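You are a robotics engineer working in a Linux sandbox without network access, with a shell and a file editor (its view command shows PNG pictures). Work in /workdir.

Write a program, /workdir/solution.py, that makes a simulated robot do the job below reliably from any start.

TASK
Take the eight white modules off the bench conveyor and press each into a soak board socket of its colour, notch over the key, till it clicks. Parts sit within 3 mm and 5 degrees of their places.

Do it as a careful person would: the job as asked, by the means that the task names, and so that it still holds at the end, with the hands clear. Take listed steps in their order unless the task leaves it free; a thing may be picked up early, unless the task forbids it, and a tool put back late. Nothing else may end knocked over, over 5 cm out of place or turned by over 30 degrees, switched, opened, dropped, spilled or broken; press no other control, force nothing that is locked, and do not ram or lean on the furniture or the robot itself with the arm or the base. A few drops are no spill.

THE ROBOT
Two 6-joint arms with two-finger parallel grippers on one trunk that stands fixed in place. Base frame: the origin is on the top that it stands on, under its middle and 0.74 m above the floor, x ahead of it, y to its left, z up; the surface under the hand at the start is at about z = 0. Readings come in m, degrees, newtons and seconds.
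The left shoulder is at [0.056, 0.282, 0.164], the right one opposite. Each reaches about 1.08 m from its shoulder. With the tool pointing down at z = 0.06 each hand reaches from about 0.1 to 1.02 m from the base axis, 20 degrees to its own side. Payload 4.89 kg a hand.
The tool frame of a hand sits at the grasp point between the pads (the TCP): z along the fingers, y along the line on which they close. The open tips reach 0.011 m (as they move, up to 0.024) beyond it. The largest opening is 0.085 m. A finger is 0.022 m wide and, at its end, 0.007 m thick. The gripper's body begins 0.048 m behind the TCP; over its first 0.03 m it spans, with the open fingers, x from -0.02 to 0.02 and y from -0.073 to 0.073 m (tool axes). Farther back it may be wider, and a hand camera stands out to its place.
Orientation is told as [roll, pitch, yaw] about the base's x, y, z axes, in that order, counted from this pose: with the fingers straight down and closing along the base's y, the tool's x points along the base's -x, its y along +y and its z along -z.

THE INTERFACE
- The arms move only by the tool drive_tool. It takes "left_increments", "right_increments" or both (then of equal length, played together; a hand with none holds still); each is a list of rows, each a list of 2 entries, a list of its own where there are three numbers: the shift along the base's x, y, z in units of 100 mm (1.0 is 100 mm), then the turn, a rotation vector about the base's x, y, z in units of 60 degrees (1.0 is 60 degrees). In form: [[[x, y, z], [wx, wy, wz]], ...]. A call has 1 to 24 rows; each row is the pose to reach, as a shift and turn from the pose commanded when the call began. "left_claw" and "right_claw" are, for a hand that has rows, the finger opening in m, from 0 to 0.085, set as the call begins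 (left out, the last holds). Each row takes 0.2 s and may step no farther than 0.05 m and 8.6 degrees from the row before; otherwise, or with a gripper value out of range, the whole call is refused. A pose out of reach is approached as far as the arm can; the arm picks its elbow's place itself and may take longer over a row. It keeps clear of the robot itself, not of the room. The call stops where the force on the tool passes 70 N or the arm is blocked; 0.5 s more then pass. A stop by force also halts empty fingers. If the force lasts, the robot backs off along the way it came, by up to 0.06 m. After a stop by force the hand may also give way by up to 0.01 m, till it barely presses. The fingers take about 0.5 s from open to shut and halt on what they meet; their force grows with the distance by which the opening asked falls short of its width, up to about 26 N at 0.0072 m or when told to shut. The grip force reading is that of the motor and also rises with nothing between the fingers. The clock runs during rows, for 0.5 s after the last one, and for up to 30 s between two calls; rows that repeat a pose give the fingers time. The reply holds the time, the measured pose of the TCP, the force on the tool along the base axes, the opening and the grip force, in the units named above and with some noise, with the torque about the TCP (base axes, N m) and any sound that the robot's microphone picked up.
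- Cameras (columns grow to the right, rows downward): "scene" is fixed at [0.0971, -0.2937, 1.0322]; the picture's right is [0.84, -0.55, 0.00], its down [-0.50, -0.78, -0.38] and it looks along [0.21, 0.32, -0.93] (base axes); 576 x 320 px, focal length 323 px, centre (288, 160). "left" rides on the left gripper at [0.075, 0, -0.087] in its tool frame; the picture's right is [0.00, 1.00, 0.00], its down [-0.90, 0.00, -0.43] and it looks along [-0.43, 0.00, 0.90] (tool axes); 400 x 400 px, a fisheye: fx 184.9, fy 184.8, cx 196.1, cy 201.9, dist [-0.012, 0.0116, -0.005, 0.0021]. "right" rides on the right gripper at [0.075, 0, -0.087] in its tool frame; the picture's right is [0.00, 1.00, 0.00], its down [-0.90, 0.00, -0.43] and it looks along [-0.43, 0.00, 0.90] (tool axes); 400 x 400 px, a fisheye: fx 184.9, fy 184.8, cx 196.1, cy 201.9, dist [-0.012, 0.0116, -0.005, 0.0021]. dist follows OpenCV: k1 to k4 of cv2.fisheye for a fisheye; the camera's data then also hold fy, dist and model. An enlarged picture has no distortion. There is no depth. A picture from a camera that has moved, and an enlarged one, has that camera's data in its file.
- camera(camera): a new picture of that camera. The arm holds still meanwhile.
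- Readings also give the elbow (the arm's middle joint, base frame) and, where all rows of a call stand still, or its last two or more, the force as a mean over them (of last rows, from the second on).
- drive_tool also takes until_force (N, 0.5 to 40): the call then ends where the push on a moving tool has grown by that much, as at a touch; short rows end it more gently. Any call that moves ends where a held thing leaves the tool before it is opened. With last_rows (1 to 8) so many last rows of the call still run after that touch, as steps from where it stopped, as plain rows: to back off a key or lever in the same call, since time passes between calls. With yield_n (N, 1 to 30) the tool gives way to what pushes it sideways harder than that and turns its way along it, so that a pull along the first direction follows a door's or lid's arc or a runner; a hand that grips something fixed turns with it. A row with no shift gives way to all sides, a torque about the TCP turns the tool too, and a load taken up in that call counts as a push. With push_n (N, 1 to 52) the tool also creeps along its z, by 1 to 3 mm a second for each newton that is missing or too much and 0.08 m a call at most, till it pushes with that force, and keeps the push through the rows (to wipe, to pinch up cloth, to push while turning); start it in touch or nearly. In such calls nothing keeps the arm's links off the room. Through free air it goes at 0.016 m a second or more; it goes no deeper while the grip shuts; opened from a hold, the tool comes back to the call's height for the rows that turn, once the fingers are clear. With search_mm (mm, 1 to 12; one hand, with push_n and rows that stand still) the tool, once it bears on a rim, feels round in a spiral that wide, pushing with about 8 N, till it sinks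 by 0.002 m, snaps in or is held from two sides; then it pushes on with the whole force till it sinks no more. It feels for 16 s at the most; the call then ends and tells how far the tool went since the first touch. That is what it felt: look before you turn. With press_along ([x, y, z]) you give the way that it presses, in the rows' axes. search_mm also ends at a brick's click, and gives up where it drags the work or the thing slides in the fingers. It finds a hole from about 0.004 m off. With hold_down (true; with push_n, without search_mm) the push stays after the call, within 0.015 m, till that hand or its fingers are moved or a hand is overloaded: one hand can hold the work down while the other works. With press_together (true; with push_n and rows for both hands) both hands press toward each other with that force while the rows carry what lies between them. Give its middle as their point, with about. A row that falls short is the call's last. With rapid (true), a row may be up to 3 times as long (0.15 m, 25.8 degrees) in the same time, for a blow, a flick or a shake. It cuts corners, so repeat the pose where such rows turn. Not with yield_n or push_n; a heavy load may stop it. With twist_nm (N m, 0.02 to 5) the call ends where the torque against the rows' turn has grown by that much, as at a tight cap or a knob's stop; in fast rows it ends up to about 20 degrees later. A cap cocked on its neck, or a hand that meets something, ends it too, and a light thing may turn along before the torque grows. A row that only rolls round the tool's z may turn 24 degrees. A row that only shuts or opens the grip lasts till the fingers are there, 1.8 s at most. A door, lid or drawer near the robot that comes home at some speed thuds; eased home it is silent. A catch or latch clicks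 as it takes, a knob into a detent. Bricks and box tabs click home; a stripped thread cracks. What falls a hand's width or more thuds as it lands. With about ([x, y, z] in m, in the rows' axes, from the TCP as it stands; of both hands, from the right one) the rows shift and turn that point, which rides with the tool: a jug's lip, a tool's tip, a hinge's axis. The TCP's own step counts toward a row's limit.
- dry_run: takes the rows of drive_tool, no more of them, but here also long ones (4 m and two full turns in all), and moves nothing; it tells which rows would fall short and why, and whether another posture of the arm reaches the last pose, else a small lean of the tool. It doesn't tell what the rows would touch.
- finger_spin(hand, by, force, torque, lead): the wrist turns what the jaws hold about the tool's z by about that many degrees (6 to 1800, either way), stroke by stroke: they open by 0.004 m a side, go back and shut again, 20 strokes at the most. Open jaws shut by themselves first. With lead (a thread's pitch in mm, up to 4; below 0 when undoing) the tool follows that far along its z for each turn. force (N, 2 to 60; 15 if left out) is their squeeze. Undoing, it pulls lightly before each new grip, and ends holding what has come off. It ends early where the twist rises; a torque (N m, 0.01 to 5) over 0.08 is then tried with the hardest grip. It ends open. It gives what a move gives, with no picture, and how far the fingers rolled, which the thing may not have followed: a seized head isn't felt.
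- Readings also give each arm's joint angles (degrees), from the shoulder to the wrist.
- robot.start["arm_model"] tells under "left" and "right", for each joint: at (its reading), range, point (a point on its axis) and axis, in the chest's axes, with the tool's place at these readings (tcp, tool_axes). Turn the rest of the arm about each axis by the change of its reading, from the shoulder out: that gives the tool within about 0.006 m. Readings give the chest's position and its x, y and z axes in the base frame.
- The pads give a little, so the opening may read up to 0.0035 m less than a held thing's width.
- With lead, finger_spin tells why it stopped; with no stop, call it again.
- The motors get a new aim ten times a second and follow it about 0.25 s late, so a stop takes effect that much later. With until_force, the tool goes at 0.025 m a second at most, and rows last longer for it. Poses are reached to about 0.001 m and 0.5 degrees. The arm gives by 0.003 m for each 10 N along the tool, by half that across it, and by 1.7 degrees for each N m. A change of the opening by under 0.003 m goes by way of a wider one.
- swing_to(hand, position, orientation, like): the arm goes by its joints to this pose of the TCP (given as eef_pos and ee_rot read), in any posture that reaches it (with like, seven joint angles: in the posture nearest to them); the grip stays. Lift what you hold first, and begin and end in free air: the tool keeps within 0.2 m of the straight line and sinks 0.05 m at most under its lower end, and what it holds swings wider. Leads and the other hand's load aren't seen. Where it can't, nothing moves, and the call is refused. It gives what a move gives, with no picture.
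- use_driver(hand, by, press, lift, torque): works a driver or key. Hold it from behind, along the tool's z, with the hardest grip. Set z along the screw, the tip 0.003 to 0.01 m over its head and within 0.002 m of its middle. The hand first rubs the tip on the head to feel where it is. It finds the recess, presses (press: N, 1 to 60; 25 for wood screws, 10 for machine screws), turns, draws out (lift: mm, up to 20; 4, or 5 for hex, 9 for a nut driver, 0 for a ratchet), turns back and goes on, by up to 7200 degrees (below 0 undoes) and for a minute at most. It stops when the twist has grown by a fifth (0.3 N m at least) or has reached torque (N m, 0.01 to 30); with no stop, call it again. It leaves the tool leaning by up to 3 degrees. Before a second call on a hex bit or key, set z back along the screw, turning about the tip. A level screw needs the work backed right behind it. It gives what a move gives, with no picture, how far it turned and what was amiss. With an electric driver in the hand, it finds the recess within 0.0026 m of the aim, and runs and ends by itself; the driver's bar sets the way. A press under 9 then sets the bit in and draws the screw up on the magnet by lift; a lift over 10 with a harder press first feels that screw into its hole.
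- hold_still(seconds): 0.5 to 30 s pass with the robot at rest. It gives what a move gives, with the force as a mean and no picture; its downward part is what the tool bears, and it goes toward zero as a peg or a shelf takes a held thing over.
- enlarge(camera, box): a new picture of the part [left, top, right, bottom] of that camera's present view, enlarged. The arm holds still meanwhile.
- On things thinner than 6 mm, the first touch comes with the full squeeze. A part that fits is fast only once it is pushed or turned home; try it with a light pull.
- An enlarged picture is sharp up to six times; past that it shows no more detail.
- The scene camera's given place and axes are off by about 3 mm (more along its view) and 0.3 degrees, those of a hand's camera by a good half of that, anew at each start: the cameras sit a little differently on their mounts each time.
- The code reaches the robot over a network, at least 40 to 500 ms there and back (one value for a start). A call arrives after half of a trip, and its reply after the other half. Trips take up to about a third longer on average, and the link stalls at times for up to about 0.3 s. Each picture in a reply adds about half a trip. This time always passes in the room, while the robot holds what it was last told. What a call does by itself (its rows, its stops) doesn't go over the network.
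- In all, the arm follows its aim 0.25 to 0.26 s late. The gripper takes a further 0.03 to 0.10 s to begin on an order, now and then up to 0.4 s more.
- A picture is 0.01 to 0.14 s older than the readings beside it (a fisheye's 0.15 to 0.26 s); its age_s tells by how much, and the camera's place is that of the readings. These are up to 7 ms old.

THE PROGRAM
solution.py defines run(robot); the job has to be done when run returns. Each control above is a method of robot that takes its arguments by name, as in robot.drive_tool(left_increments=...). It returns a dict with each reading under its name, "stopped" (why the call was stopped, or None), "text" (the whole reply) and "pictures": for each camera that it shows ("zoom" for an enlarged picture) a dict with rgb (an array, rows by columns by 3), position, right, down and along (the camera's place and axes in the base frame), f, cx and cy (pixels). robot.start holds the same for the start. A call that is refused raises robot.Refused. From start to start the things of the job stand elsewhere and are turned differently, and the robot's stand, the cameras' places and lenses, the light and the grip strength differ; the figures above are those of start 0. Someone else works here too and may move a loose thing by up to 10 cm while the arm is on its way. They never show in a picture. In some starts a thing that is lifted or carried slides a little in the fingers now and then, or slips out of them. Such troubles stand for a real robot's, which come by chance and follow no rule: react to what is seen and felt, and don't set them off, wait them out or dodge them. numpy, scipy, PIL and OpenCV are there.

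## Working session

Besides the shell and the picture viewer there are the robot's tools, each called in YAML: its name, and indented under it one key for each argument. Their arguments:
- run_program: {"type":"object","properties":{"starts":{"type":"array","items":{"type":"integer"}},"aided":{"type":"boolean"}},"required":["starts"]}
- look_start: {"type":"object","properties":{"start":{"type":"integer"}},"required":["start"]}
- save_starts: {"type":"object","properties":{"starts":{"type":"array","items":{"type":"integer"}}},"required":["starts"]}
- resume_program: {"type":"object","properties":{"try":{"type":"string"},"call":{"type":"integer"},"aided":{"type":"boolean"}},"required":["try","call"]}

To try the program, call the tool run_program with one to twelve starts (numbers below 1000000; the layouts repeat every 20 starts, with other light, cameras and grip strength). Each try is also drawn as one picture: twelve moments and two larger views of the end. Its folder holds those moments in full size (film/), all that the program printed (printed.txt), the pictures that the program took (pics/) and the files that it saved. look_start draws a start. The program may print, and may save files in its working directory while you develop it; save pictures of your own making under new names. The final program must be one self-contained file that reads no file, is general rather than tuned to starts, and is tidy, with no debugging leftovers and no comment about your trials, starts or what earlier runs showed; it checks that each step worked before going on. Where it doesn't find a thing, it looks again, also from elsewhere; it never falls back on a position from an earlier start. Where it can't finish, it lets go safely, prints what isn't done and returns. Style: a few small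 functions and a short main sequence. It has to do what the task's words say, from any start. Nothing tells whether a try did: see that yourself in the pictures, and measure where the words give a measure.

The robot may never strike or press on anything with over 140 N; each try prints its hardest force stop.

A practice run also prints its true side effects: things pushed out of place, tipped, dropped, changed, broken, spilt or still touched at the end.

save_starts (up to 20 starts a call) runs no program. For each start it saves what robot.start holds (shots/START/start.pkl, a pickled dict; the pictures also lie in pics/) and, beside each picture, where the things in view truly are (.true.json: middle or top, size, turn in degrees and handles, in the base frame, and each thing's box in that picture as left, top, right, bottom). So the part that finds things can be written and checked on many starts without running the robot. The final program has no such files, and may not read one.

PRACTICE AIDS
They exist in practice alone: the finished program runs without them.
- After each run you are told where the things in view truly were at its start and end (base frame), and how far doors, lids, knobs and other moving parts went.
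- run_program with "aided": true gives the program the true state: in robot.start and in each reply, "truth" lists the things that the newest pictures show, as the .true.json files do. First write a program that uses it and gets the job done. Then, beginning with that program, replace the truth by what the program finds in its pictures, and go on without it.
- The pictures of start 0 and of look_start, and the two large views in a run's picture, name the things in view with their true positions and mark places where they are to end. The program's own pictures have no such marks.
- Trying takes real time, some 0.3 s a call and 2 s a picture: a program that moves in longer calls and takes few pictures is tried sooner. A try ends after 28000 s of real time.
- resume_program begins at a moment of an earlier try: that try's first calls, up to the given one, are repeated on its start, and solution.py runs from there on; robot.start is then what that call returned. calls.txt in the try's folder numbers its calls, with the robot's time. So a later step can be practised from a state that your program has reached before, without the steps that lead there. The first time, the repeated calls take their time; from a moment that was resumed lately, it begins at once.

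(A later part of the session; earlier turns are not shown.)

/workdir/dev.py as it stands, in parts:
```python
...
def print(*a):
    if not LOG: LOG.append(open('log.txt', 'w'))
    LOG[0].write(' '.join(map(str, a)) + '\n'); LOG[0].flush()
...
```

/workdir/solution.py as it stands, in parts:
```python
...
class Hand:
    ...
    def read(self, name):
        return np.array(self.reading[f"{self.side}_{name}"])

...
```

run_program:
  starts: [31400,27181,16182,57723,14144,17325,22366,69307,30108,47709]

```text
start 31400: the program ran to its end; ended at 354 s after 264 calls; force stops 0; side effects: none; picture: runs/024_start31400/film.png
truly, at the start (base frame, m): plug-in module middle [0.33, 0.1, 0.062], turned 1.0 degrees; plug-in module middle [0.263, 0.266, 0.061], turned -20.0 degrees; plug-in module middle [0.27, 0.035, 0.061], turned -166.0 degrees; plug-in module middle [0.312, 0.353, 0.061], turned 38.0 degrees; plug-in module middle [0.345, 0.037, 0.063], turned -33.0 degrees; plug-in module middle [0.241, 0.371, 0.061], turned -104.0 degrees; plug-in module middle [0.283, 0.201, 0.061], turned -15.0 degrees; plug-in module middle [0.252, 0.112, 0.061], turned -93.0 degrees; leaflet middle [0.558, -0.008, 0.133], turned -70.0 degrees
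truly, at the end (base frame, m): plug-in module middle [0.249, -0.287, 0.039], turned -90.0 degrees; plug-in module middle [0.321, -0.213, 0.039], turned -90.0 degrees; plug-in module middle [0.321, -0.287, 0.039], turned -90.0 degrees; plug-in module middle [0.321, -0.361, 0.039], turned -90.0 degrees; plug-in module middle [0.249, -0.139, 0.039], turned -90.0 degrees; plug-in module middle [0.249, -0.213, 0.039], turned -90.0 degrees; plug-in module middle [0.321, -0.139, 0.039], turned -90.0 degrees; plug-in module middle [0.249, -0.361, 0.039], turned -90.0 degrees
All eight modules are seated.

start 27181: the program ran to its end; ended at 380 s after 277 calls; force stops 0; side effects: none; picture: runs/024_start27181/film.png
truly, at the start (base frame, m): plug-in module middle [0.274, 0.082, 0.061], turned -101.0 degrees; plug-in module middle [0.283, 0.374, 0.061], turned 77.0 degrees; plug-in module middle [0.235, -0.012, 0.062], turned -48.0 degrees; plug-in module middle [0.275, 0.151, 0.061], turned 17.0 degrees; plug-in module middle [0.36, 0.194, 0.063], turned 149.0 degrees; plug-in module middle [0.313, 0.29, 0.061], turned 0.0 degrees; plug-in module middle [0.273, 0.23, 0.061], turned 2.0 degrees; plug-in module middle [0.314, -0.003, 0.061], turned 103.0 degrees; leaflet middle [0.581, -0.089, 0.133], turned -81.0 degrees
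truly, at the end (base frame, m): plug-in module middle [0.249, -0.337, 0.039], turned -90.0 degrees; plug-in module middle [0.321, -0.263, 0.039], turned -90.0 degrees; plug-in module middle [0.249, -0.189, 0.039], turned -90.0 degrees; plug-in module middle [0.249, -0.263, 0.039], turned -90.0 degrees; plug-in module middle [0.321, -0.337, 0.039], turned -90.0 degrees; plug-in module middle [0.321, -0.411, 0.039], turned -90.0 degrees; plug-in module middle [0.321, -0.189, 0.039], turned -90.0 degrees; plug-in module middle [0.249, -0.411, 0.039], turned -90.0 degrees
A module wasn't at its place or couldn't be taken; looking again.
All eight modules are seated.

start 16182: the program ran to its end; ended at 398 s after 276 calls; force stops 0; side effects: none; picture: runs/024_start16182/film.png
truly, at the start (base frame, m): plug-in module middle [0.271, 0.251, 0.061], turned 161.0 degrees; plug-in module middle [0.241, 0.162, 0.062], turned -13.0 degrees; plug-in module middle [0.239, 0.004, 0.062], turned 26.0 degrees; plug-in module middle [0.36, 0.243, 0.063], turned -127.0 degrees; plug-in module middle [0.323, -0.032, 0.062], turned 39.0 degrees; plug-in module middle [0.282, 0.376, 0.061], turned 136.0 degrees; plug-in module middle [0.325, 0.166, 0.061], turned -81.0 degrees; plug-in module middle [0.265, 0.088, 0.061], turned 0.0 degrees; leaflet middle [0.507, -0.242, 0.133], turned -88.0 degrees
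truly, at the end (base frame, m): plug-in module middle [0.321, -0.189, 0.039], turned -90.0 degrees; plug-in module middle [0.321, -0.263, 0.039], turned -90.0 degrees; plug-in module middle [0.321, -0.337, 0.039], turned -90.0 degrees; plug-in module middle [0.249, -0.263, 0.039], turned -90.0 degrees; plug-in module middle [0.249, -0.189, 0.039], turned -90.0 degrees; plug-in module middle [0.321, -0.411, 0.039], turned -90.0 degrees; plug-in module middle [0.249, -0.337, 0.039], turned -90.0 degrees; plug-in module middle [0.249, -0.411, 0.039], turned -90.0 degrees
A module wasn't at its place or couldn't be taken; looking again.
All eight modules are seated.

start 57723: the program ran to its end; ended at 397 s after 328 calls; force stops 0; side effects: none; picture: runs/024_start57723/film.png
truly, at the start (base frame, m): plug-in module middle [0.343, 0.229, 0.063], turned 3.0 degrees; plug-in module middle [0.275, 0.352, 0.061], turned 173.0 degrees; plug-in module middle [0.235, 0.101, 0.062], turned 0.0 degrees; plug-in module middle [0.28, 0.436, 0.061], turned 108.0 degrees; plug-in module middle [0.32, 0.115, 0.061], turned -62.0 degrees; plug-in module middle [0.213, 0.44, 0.063], turned 87.0 degrees; plug-in module middle [0.349, 0.298, 0.063], turned 12.0 degrees; plug-in module middle [0.268, 0.253, 0.061], turned -41.0 degrees; leaflet middle [0.53, 0.005, 0.133], turned -91.0 degrees
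truly, at the end (base frame, m): plug-in module middle [0.249, -0.187, 0.039], turned -90.0 degrees; plug-in module middle [0.321, -0.113, 0.039], turned -90.0 degrees; plug-in module middle [0.249, -0.039, 0.039], turned -90.0 degrees; plug-in module middle [0.321, -0.261, 0.039], turned -90.0 degrees; plug-in module middle [0.321, -0.187, 0.039], turned -90.0 degrees; plug-in module middle [0.249, -0.113, 0.039], turned -90.0 degrees; plug-in module middle [0.321, -0.039, 0.039], turned -90.0 degrees; plug-in module middle [0.249, -0.261, 0.039], turned -90.0 degrees
A module wasn't at its place or couldn't be taken; looking again.
Laying a module on the belt for a new grip.
All eight modules are seated.

start 14144: the program ran to its end; ended at 467 s after 287 calls; force stops 0; side effects: none; picture: runs/024_start14144/film.png
truly, at the start (base frame, m): plug-in module middle [0.324, 0.27, 0.061], turned 117.0 degrees; plug-in module middle [0.248, 0.237, 0.061], turned 84.0 degrees; plug-in module middle [0.249, 0.072, 0.061], turned -106.0 degrees; plug-in module middle [0.237, 0.328, 0.062], turned -36.0 degrees; plug-in module middle [0.319, 0.063, 0.061], turned -139.0 degrees; plug-in module middle [0.294, 0.423, 0.061], turned 12.0 degrees; plug-in module middle [0.345, 0.145, 0.063], turned -176.0 degrees; plug-in module middle [0.244, 0.153, 0.061], turned -92.0 degrees; leaflet middle [0.522, -0.09, 0.133], turned -94.0 degrees
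truly, at the end (base frame, m): plug-in module middle [0.321, -0.089, 0.039], turned -90.0 degrees; plug-in module middle [0.321, -0.163, 0.039], turned -90.0 degrees; plug-in module middle [0.321, -0.237, 0.039], turned -90.0 degrees; plug-in module middle [0.249, -0.163, 0.039], turned -90.0 degrees; plug-in module middle [0.249, -0.089, 0.039], turned -90.0 degrees; plug-in module middle [0.321, -0.311, 0.039], turned -90.0 degrees; plug-in module middle [0.249, -0.237, 0.039], turned -90.0 degrees; plug-in module middle [0.249, -0.311, 0.039], turned -90.0 degrees
A module wasn't at its place or couldn't be taken; looking again.
All eight modules are seated.

start 17325: the program ran to its end; ended at 402 s after 288 calls; force stops 0; side effects: none; picture: runs/024_start17325/film.png
truly, at the start (base frame, m): plug-in module middle [0.28, 0.117, 0.061], turned -53.0 degrees; plug-in module middle [0.25, 0.208, 0.061], turned 165.0 degrees; plug-in module middle [0.25, -0.037, 0.061], turned 178.0 degrees; plug-in module middle [0.348, 0.262, 0.063], turned 43.0 degrees; plug-in module middle [0.33, -0.027, 0.061], turned 89.0 degrees; plug-in module middle [0.362, 0.153, 0.063], turned 88.0 degrees; plug-in module middle [0.274, 0.344, 0.061], turned -19.0 degrees; plug-in module middle [0.263, 0.032, 0.061], turned 132.0 degrees; leaflet middle [0.6, -0.287, 0.133], turned -89.0 degrees
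truly, at the end (base frame, m): plug-in module middle [0.249, -0.337, 0.039], turned -90.0 degrees; plug-in module middle [0.321, -0.263, 0.039], turned -90.0 degrees; plug-in module middle [0.321, -0.337, 0.039], turned -90.0 degrees; plug-in module middle [0.321, -0.411, 0.039], turned -90.0 degrees; plug-in module middle [0.249, -0.189, 0.039], turned -90.0 degrees; plug-in module middle [0.249, -0.263, 0.039], turned -90.0 degrees; plug-in module middle [0.321, -0.189, 0.039], turned -90.0 degrees; plug-in module middle [0.249, -0.411, 0.039], turned -90.0 degrees
A module wasn't at its place or couldn't be taken; looking again.
All eight modules are seated.

start 22366: the program ran to its end; ended at 345 s after 256 calls; force stops 0; side effects: none; picture: runs/024_start22366/film.png
truly, at the start (base frame, m): plug-in module middle [0.273, 0.319, 0.061], turned -83.0 degrees; plug-in module middle [0.246, 0.186, 0.061], turned 70.0 degrees; plug-in module middle [0.354, 0.089, 0.063], turned -33.0 degrees; plug-in module middle [0.343, 0.313, 0.063], turned -18.0 degrees; plug-in module middle [0.323, 0.227, 0.061], turned -11.0 degrees; plug-in module middle [0.225, -0.009, 0.063], turned -3.0 degrees; plug-in module middle [0.309, 0.16, 0.061], turned -85.0 degrees; plug-in module middle [0.303, -0.001, 0.061], turned 170.0 degrees; leaflet middle [0.582, -0.146, 0.133], turned -84.0 degrees
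truly, at the end (base frame, m): plug-in module middle [0.321, -0.189, 0.039], turned -90.0 degrees; plug-in module middle [0.321, -0.263, 0.039], turned -90.0 degrees; plug-in module middle [0.321, -0.337, 0.039], turned -90.0 degrees; plug-in module middle [0.321, -0.411, 0.039], turned -90.0 degrees; plug-in module middle [0.249, -0.189, 0.039], turned -90.0 degrees; plug-in module middle [0.249, -0.263, 0.039], turned -90.0 degrees; plug-in module middle [0.249, -0.337, 0.039], turned -90.0 degrees; plug-in module middle [0.249, -0.411, 0.039], turned -90.0 degrees
All eight modules are seated.

start 69307: the program ran to its end; ended at 472 s after 311 calls; force stops 0; side effects: none; picture: runs/024_start69307/film.png
truly, at the start (base frame, m): plug-in module middle [0.311, 0.176, 0.061], turned 179.0 degrees; plug-in module middle [0.248, 0.464, 0.061], turned -159.0 degrees; plug-in module middle [0.251, 0.067, 0.061], turned 127.0 degrees; plug-in module middle [0.314, 0.323, 0.061], turned -61.0 degrees; plug-in module middle [0.32, 0.109, 0.061], turned -95.0 degrees; plug-in module middle [0.217, 0.387, 0.063], turned -29.0 degrees; plug-in module middle [0.293, 0.229, 0.061], turned -175.0 degrees; plug-in module middle [0.243, 0.165, 0.061], turned -96.0 degrees; leaflet middle [0.523, -0.141, 0.133], turned -73.0 degrees
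truly, at the end (base frame, m): plug-in module middle [0.321, -0.089, 0.039], turned -90.0 degrees; plug-in module middle [0.321, -0.163, 0.039], turned -90.0 degrees; plug-in module middle [0.321, -0.237, 0.039], turned -90.0 degrees; plug-in module middle [0.321, -0.311, 0.039], turned -90.0 degrees; plug-in module middle [0.249, -0.089, 0.039], turned -90.0 degrees; plug-in module middle [0.249, -0.163, 0.039], turned -90.0 degrees; plug-in module middle [0.249, -0.237, 0.039], turned -90.0 degrees; plug-in module middle [0.249, -0.311, 0.039], turned -90.0 degrees
Laying a module on the belt for a new grip.
All eight modules are seated.

start 30108: the program ran to its end; ended at 547 s after 415 calls; force stops 0; side effects: none; picture: runs/024_start30108/film.png
truly, at the start (base frame, m): plug-in module middle [0.324, 0.163, 0.061], turned -78.0 degrees; plug-in module middle [0.263, 0.353, 0.061], turned 12.0 degrees; plug-in module middle [0.263, 0.078, 0.061], turned -91.0 degrees; plug-in module middle [0.286, 0.447, 0.061], turned 51.0 degrees; plug-in module middle [0.344, 0.081, 0.063], turned 65.0 degrees; plug-in module middle [0.33, 0.363, 0.061], turned 82.0 degrees; plug-in module middle [0.276, 0.287, 0.061], turned -17.0 degrees; plug-in module middle [0.244, 0.206, 0.062], turned -32.0 degrees; leaflet middle [0.554, -0.091, 0.133], turned -92.0 degrees
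truly, at the end (base frame, m): plug-in module middle [0.249, -0.237, 0.039], turned -90.0 degrees; plug-in module middle [0.321, -0.163, 0.039], turned -90.0 degrees; plug-in module middle [0.321, -0.237, 0.039], turned -90.0 degrees; plug-in module middle [0.249, -0.163, 0.039], turned -90.0 degrees; plug-in module middle [0.249, -0.089, 0.039], turned -90.0 degrees; plug-in module middle [0.321, -0.311, 0.039], turned -90.0 degrees; plug-in module middle [0.321, -0.089, 0.039], turned -90.0 degrees; plug-in module middle [0.249, -0.311, 0.039], turned -90.0 degrees
A module left the fingers and isn't seated; looking for it.
Laying a module on the belt for a new grip.
Laying a module on the belt for a new grip.
All eight modules are seated.

start 47709: the program ran to its end; ended at 487 s after 286 calls; force stops 0; side effects: none; picture: runs/024_start47709/film.png
truly, at the start (base frame, m): plug-in module middle [0.291, 0.126, 0.061], turned -180.0 degrees; plug-in module middle [0.242, 0.19, 0.061], turned 80.0 degrees; plug-in module middle [0.253, 0.299, 0.061], turned -120.0 degrees; plug-in module middle [0.33, 0.284, 0.061], turned -90.0 degrees; plug-in module middle [0.295, 0.03, 0.061], turned -129.0 degrees; plug-in module middle [0.269, 0.395, 0.061], turned 21.0 degrees; plug-in module middle [0.337, 0.224, 0.062], turned -1.0 degrees; plug-in module middle [0.348, 0.379, 0.063], turned -128.0 degrees; leaflet middle [0.56, -0.141, 0.133], turned -75.0 degrees
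truly, at the end (base frame, m): plug-in module middle [0.249, -0.287, 0.039], turned -90.0 degrees; plug-in module middle [0.249, -0.361, 0.039], turned -90.0 degrees; plug-in module middle [0.249, -0.139, 0.039], turned -90.0 degrees; plug-in module middle [0.321, -0.361, 0.039], turned -90.0 degrees; plug-in module middle [0.321, -0.287, 0.039], turned -90.0 degrees; plug-in module middle [0.249, -0.213, 0.039], turned -90.0 degrees; plug-in module middle [0.321, -0.139, 0.039], turned -90.0 degrees; plug-in module middle [0.321, -0.213, 0.039], turned -90.0 degrees
A module left the fingers and isn't seated; looking for it.
All eight modules are seated.
```

```bash
cd /workdir && cmp solution.py final_v3.py && cmp solution.py runs/024_start31400/solution.py && echo same
```

```text
same
```

run_program:
  starts: [80210,91331,44452,60573,73694,25815,38936,52057,66178,99299]

```text
start 80210: the program ran to its end; ended at 396 s after 275 calls; force stops 0; side effects: none; picture: runs/025_start80210/film.png
truly, at the start (base frame, m): plug-in module middle [0.352, 0.212, 0.063], turned 148.0 degrees; plug-in module middle [0.275, 0.211, 0.061], turned -138.0 degrees; plug-in module middle [0.234, 0.115, 0.062], turned -142.0 degrees; plug-in module middle [0.329, 0.485, 0.062], turned 20.0 degrees; plug-in module middle [0.304, 0.125, 0.061], turned -98.0 degrees; plug-in module middle [0.25, 0.29, 0.061], turned -19.0 degrees; plug-in module middle [0.278, 0.365, 0.061], turned 16.0 degrees; plug-in module middle [0.237, 0.474, 0.061], turned -95.0 degrees; leaflet middle [0.533, 0.05, 0.133], turned -85.0 degrees
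truly, at the end (base frame, m): plug-in module middle [0.249, -0.187, 0.039], turned -90.0 degrees; plug-in module middle [0.249, -0.261, 0.039], turned -90.0 degrees; plug-in module middle [0.321, -0.187, 0.039], turned -90.0 degrees; plug-in module middle [0.249, -0.113, 0.039], turned -90.0 degrees; plug-in module middle [0.249, -0.039, 0.039], turned -90.0 degrees; plug-in module middle [0.321, -0.261, 0.039], turned -90.0 degrees; plug-in module middle [0.321, -0.039, 0.039], turned -90.0 degrees; plug-in module middle [0.321, -0.113, 0.039], turned -90.0 degrees
All eight modules are seated.

start 91331: the program ran to its end; ended at 408 s after 261 calls; force stops 0; side effects: none; picture: runs/025_start91331/film.png
truly, at the start (base frame, m): plug-in module middle [0.333, 0.14, 0.062], turned 28.0 degrees; plug-in module middle [0.253, 0.164, 0.061], turned 85.0 degrees; plug-in module middle [0.294, -0.019, 0.061], turned 177.0 degrees; plug-in module middle [0.341, 0.061, 0.062], turned -65.0 degrees; plug-in module middle [0.304, 0.243, 0.061], turned 114.0 degrees; plug-in module middle [0.224, 0.295, 0.063], turned 103.0 degrees; plug-in module middle [0.293, 0.37, 0.061], turned 172.0 degrees; plug-in module middle [0.231, 0.051, 0.062], turned 5.0 degrees; leaflet middle [0.582, -0.083, 0.133], turned -97.0 degrees
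truly, at the end (base frame, m): plug-in module middle [0.249, -0.337, 0.039], turned -90.0 degrees; plug-in module middle [0.321, -0.263, 0.039], turned -90.0 degrees; plug-in module middle [0.321, -0.337, 0.039], turned -90.0 degrees; plug-in module middle [0.249, -0.263, 0.039], turned -90.0 degrees; plug-in module middle [0.249, -0.189, 0.039], turned -90.0 degrees; plug-in module middle [0.321, -0.411, 0.039], turned -90.0 degrees; plug-in module middle [0.321, -0.189, 0.039], turned -90.0 degrees; plug-in module middle [0.249, -0.411, 0.039], turned -90.0 degrees
All eight modules are seated.

start 44452: the program ran to its end; ended at 436 s after 313 calls; force stops 0; side effects: none; picture: runs/025_start44452/film.png
truly, at the start (base frame, m): plug-in module middle [0.302, 0.11, 0.061], turned -117.0 degrees; plug-in module middle [0.348, 0.223, 0.063], turned -142.0 degrees; plug-in module middle [0.231, 0.167, 0.062], turned -2.0 degrees; plug-in module middle [0.323, 0.328, 0.061], turned -105.0 degrees; plug-in module middle [0.267, -0.026, 0.061], turned -74.0 degrees; plug-in module middle [0.279, 0.235, 0.061], turned 94.0 degrees; plug-in module middle [0.251, 0.339, 0.061], turned -42.0 degrees; plug-in module middle [0.236, 0.072, 0.062], turned -73.0 degrees; leaflet middle [0.582, -0.16, 0.133], turned -90.0 degrees
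truly, at the end (base frame, m): plug-in module middle [0.249, -0.337, 0.039], turned -90.0 degrees; plug-in module middle [0.321, -0.263, 0.039], turned -90.0 degrees; plug-in module middle [0.249, -0.189, 0.039], turned -90.0 degrees; plug-in module middle [0.321, -0.411, 0.039], turned -90.0 degrees; plug-in module middle [0.321, -0.337, 0.039], turned -90.0 degrees; plug-in module middle [0.249, -0.263, 0.039], turned -90.0 degrees; plug-in module middle [0.321, -0.189, 0.039], turned -90.0 degrees; plug-in module middle [0.249, -0.411, 0.039], turned -90.0 degrees
A module left the fingers and isn't seated; looking for it.
A module left the fingers and isn't seated; looking for it.
All eight modules are seated.

start 60573: the program ran to its end; ended at 431 s after 328 calls; force stops 0; side effects: none; picture: runs/025_start60573/film.png
truly, at the start (base frame, m): plug-in module middle [0.337, 0.173, 0.062], turned -8.0 degrees; plug-in module middle [0.257, 0.266, 0.061], turned 106.0 degrees; plug-in module middle [0.253, 0.085, 0.061], turned -101.0 degrees; plug-in module middle [0.355, 0.387, 0.063], turned 64.0 degrees; plug-in module middle [0.334, 0.061, 0.062], turned 38.0 degrees; plug-in module middle [0.278, 0.378, 0.061], turned -144.0 degrees; plug-in module middle [0.33, 0.282, 0.062], turned -47.0 degrees; plug-in module middle [0.25, 0.18, 0.061], turned -105.0 degrees; leaflet middle [0.525, -0.072, 0.133], turned -91.0 degrees
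truly, at the end (base frame, m): plug-in module middle [0.249, -0.237, 0.039], turned -90.0 degrees; plug-in module middle [0.321, -0.163, 0.039], turned -90.0 degrees; plug-in module middle [0.321, -0.237, 0.039], turned -90.0 degrees; plug-in module middle [0.321, -0.311, 0.039], turned -90.0 degrees; plug-in module middle [0.249, -0.089, 0.039], turned -90.0 degrees; plug-in module middle [0.249, -0.163, 0.039], turned -90.0 degrees; plug-in module middle [0.321, -0.089, 0.039], turned -90.0 degrees; plug-in module middle [0.249, -0.311, 0.039], turned -90.0 degrees
A module wasn't at its place or couldn't be taken; looking again.
A module left the fingers and isn't seated; looking for it.
Laying a module on the belt for a new grip.
All eight modules are seated.

start 73694: the program ran to its end; ended at 451 s after 290 calls; force stops 0; side effects: none; picture: runs/025_start73694/film.png
truly, at the start (base frame, m): plug-in module middle [0.274, 0.062, 0.061], turned 171.0 degrees; plug-in module middle [0.222, 0.133, 0.063], turned 172.0 degrees; plug-in module middle [0.274, -0.005, 0.061], turned 27.0 degrees; plug-in module middle [0.308, 0.23, 0.061], turned 38.0 degrees; plug-in module middle [0.355, 0.029, 0.063], turned 31.0 degrees; plug-in module middle [0.318, 0.338, 0.061], turned 164.0 degrees; plug-in module middle [0.23, 0.358, 0.062], turned -40.0 degrees; plug-in module middle [0.295, 0.155, 0.061], turned -177.0 degrees; leaflet middle [0.519, -0.066, 0.133], turned -88.0 degrees
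truly, at the end (base frame, m): plug-in module middle [0.249, -0.337, 0.039], turned -90.0 degrees; plug-in module middle [0.249, -0.411, 0.039], turned -90.0 degrees; plug-in module middle [0.321, -0.337, 0.039], turned -90.0 degrees; plug-in module middle [0.249, -0.263, 0.039], turned -90.0 degrees; plug-in module middle [0.249, -0.189, 0.039], turned -90.0 degrees; plug-in module middle [0.321, -0.411, 0.039], turned -90.0 degrees; plug-in module middle [0.321, -0.189, 0.039], turned -90.0 degrees; plug-in module middle [0.321, -0.263, 0.039], turned -90.0 degrees
A module wasn't at its place or couldn't be taken; looking again.
All eight modules are seated.

start 25815: the program ran to its end; ended at 346 s after 254 calls; force stops 0; side effects: none; picture: runs/025_start25815/film.png
truly, at the start (base frame, m): plug-in module middle [0.264, 0.321, 0.061], turned 70.0 degrees; plug-in module middle [0.293, 0.082, 0.061], turned -161.0 degrees; plug-in module middle [0.251, -0.014, 0.061], turned -112.0 degrees; plug-in module middle [0.293, 0.228, 0.061], turned 120.0 degrees; plug-in module middle [0.331, 0.003, 0.061], turned -96.0 degrees; plug-in module middle [0.272, 0.158, 0.061], turned -165.0 degrees; plug-in module middle [0.358, 0.145, 0.063], turned 165.0 degrees; plug-in module middle [0.334, 0.32, 0.062], turned -114.0 degrees; leaflet middle [0.556, -0.122, 0.133], turned -82.0 degrees
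truly, at the end (base frame, m): plug-in module middle [0.321, -0.189, 0.039], turned -90.0 degrees; plug-in module middle [0.249, -0.411, 0.039], turned -90.0 degrees; plug-in module middle [0.321, -0.337, 0.039], turned -90.0 degrees; plug-in module middle [0.321, -0.411, 0.039], turned -90.0 degrees; plug-in module middle [0.249, -0.189, 0.039], turned -90.0 degrees; plug-in module middle [0.249, -0.263, 0.039], turned -90.0 degrees; plug-in module middle [0.249, -0.337, 0.039], turned -90.0 degrees; plug-in module middle [0.321, -0.263, 0.039], turned -90.0 degrees
All eight modules are seated.

start 38936: the program ran to its end; ended at 384 s after 273 calls; force stops 0; side effects: none; picture: runs/025_start38936/film.png
truly, at the start (base frame, m): plug-in module middle [0.232, 0.335, 0.062], turned 45.0 degrees; plug-in module middle [0.23, 0.119, 0.062], turned -38.0 degrees; plug-in module middle [0.284, -0.012, 0.061], turned -152.0 degrees; plug-in module middle [0.288, 0.218, 0.061], turned 88.0 degrees; plug-in module middle [0.313, 0.09, 0.061], turned -19.0 degrees; plug-in module middle [0.226, 0.255, 0.062], turned -88.0 degrees; plug-in module middle [0.353, 0.172, 0.063], turned -139.0 degrees; plug-in module middle [0.3, 0.299, 0.061], turned 96.0 degrees; leaflet middle [0.571, -0.105, 0.133], turned -88.0 degrees
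truly, at the end (base frame, m): plug-in module middle [0.321, -0.189, 0.039], turned -90.0 degrees; plug-in module middle [0.249, -0.411, 0.039], turned -90.0 degrees; plug-in module middle [0.321, -0.337, 0.039], turned -90.0 degrees; plug-in module middle [0.249, -0.263, 0.039], turned -90.0 degrees; plug-in module middle [0.249, -0.189, 0.039], turned -90.0 degrees; plug-in module middle [0.321, -0.411, 0.039], turned -90.0 degrees; plug-in module middle [0.249, -0.337, 0.039], turned -90.0 degrees; plug-in module middle [0.321, -0.263, 0.039], turned -90.0 degrees
All eight modules are seated.

start 52057: the program ran to its end; ended at 381 s after 292 calls; force stops 0; side effects: none; picture: runs/025_start52057/film.png
truly, at the start (base frame, m): plug-in module middle [0.339, 0.308, 0.062], turned 7.0 degrees; plug-in module middle [0.223, 0.345, 0.063], turned -88.0 degrees; plug-in module middle [0.228, -0.017, 0.063], turned 21.0 degrees; plug-in module middle [0.308, -0.031, 0.061], turned 156.0 degrees; plug-in module middle [0.274, 0.32, 0.061], turned 88.0 degrees; plug-in module middle [0.343, 0.066, 0.063], turned 1.0 degrees; plug-in module middle [0.264, 0.18, 0.061], turned 84.0 degrees; plug-in module middle [0.264, 0.106, 0.061], turned -125.0 degrees; leaflet middle [0.558, -0.265, 0.133], turned -99.0 degrees
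truly, at the end (base frame, m): plug-in module middle [0.321, -0.189, 0.039], turned -90.0 degrees; plug-in module middle [0.321, -0.263, 0.039], turned -90.0 degrees; plug-in module middle [0.321, -0.337, 0.039], turned -90.0 degrees; plug-in module middle [0.249, -0.263, 0.039], turned -90.0 degrees; plug-in module middle [0.249, -0.189, 0.039], turned -90.0 degrees; plug-in module middle [0.321, -0.411, 0.039], turned -90.0 degrees; plug-in module middle [0.249, -0.337, 0.039], turned -90.0 degrees; plug-in module middle [0.249, -0.411, 0.039], turned -90.0 degrees
Laying a module on the belt for a new grip.
All eight modules are seated.

start 66178: the program ran to its end; ended at 430 s after 318 calls; force stops 0; side effects: none; picture: runs/025_start66178/film.png
truly, at the start (base frame, m): plug-in module middle [0.311, 0.172, 0.061], turned -85.0 degrees; plug-in module middle [0.232, 0.273, 0.062], turned 180.0 degrees; plug-in module middle [0.235, 0.108, 0.062], turned 125.0 degrees; plug-in module middle [0.297, 0.355, 0.061], turned 111.0 degrees; plug-in module middle [0.315, 0.076, 0.061], turned 78.0 degrees; plug-in module middle [0.229, 0.395, 0.062], turned 116.0 degrees; plug-in module middle [0.329, 0.266, 0.061], turned -78.0 degrees; plug-in module middle [0.247, 0.209, 0.061], turned -174.0 degrees; leaflet middle [0.505, -0.168, 0.133], turned -90.0 degrees
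truly, at the end (base frame, m): plug-in module middle [0.249, -0.237, 0.039], turned -90.0 degrees; plug-in module middle [0.321, -0.163, 0.039], turned -90.0 degrees; plug-in module middle [0.249, -0.089, 0.039], turned -90.0 degrees; plug-in module middle [0.249, -0.163, 0.039], turned -90.0 degrees; plug-in module middle [0.321, -0.237, 0.039], turned -90.0 degrees; plug-in module middle [0.321, -0.311, 0.039], turned -90.0 degrees; plug-in module middle [0.321, -0.089, 0.039], turned -90.0 degrees; plug-in module middle [0.249, -0.311, 0.039], turned -90.0 degrees
A module left the fingers and isn't seated; looking for it.
A module left the fingers and isn't seated; looking for it.
All eight modules are seated.

start 99299: the program ran to its end; ended at 350 s after 263 calls; force stops 0; side effects: none; picture: runs/025_start99299/film.png
truly, at the start (base frame, m): plug-in module middle [0.302, 0.372, 0.061], turned -149.0 degrees; plug-in module middle [0.249, 0.116, 0.061], turned 123.0 degrees; plug-in module middle [0.252, 0.004, 0.061], turned -87.0 degrees; plug-in module middle [0.298, 0.254, 0.061], turned 41.0 degrees; plug-in module middle [0.329, 0.091, 0.061], turned 96.0 degrees; plug-in module middle [0.232, 0.314, 0.062], turned -90.0 degrees; plug-in module middle [0.343, 0.166, 0.063], turned -113.0 degrees; plug-in module middle [0.318, -0.024, 0.061], turned -41.0 degrees; leaflet middle [0.523, -0.285, 0.133], turned -92.0 degrees
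truly, at the end (base frame, m): plug-in module middle [0.321, -0.189, 0.039], turned -90.0 degrees; plug-in module middle [0.321, -0.263, 0.039], turned -90.0 degrees; plug-in module middle [0.321, -0.337, 0.039], turned -90.0 degrees; plug-in module middle [0.249, -0.263, 0.039], turned -90.0 degrees; plug-in module middle [0.249, -0.189, 0.039], turned -90.0 degrees; plug-in module middle [0.321, -0.411, 0.039], turned -90.0 degrees; plug-in module middle [0.249, -0.337, 0.039], turned -90.0 degrees; plug-in module middle [0.249, -0.411, 0.039], turned -90.0 degrees
All eight modules are seated.
```

```bash
cd /workdir && cmp solution.py final_v3.py && wc -l solution.py && python -c "import ast;ast.parse(open('solution.py').read());print('ok')" && ls runs | tail -25 && cat sheet.py && ls runs/$(ls runs | tail -1)
```

```text
875 solution.py
ok
023_start174
023_start197
023_start41
023_start62
023_start85
024_start14144
024_start16182
024_start17325
024_start22366
024_start27181
024_start30108
024_start31400
024_start47709
024_start57723
024_start69307
025_start25815
025_start38936
025_start44452
025_start52057
025_start60573
025_start66178
025_start73694
025_start80210
025_start91331
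025_start99299
import sys,cv2,numpy as np,glob
run,cols,size=sys.argv[1],int(sys.argv[2]),int(sys.argv[3])
ims=[]
for n in sys.argv[4].split(','):
    f=glob.glob(f'runs/{run}/pics/{int(n):03d}_*.png')[0]
    im=cv2.imread(f); s=size/max(im.shape[:2]); im=cv2.resize(im,None,fx=s,fy=s,interpolation=cv2.INTER_AREA)
    c=np.zeros((size,size,3),np.uint8); c[:im.shape[0],:im.shape[1]]=im[:size,:size]
    cv2.putText(c,n,(4,16),0,0.55,(0,255,255),2); ims.append(c)
while len(ims)%cols: ims.append(np.zeros_like(ims[0]))
cv2.imwrite('v/a.png',np.vstack([np.hstack(ims[i:i+cols]) for i in range(0,len(ims),cols)]))
calls.txt
film
film.png
pics
printed.txt
solution.py
```

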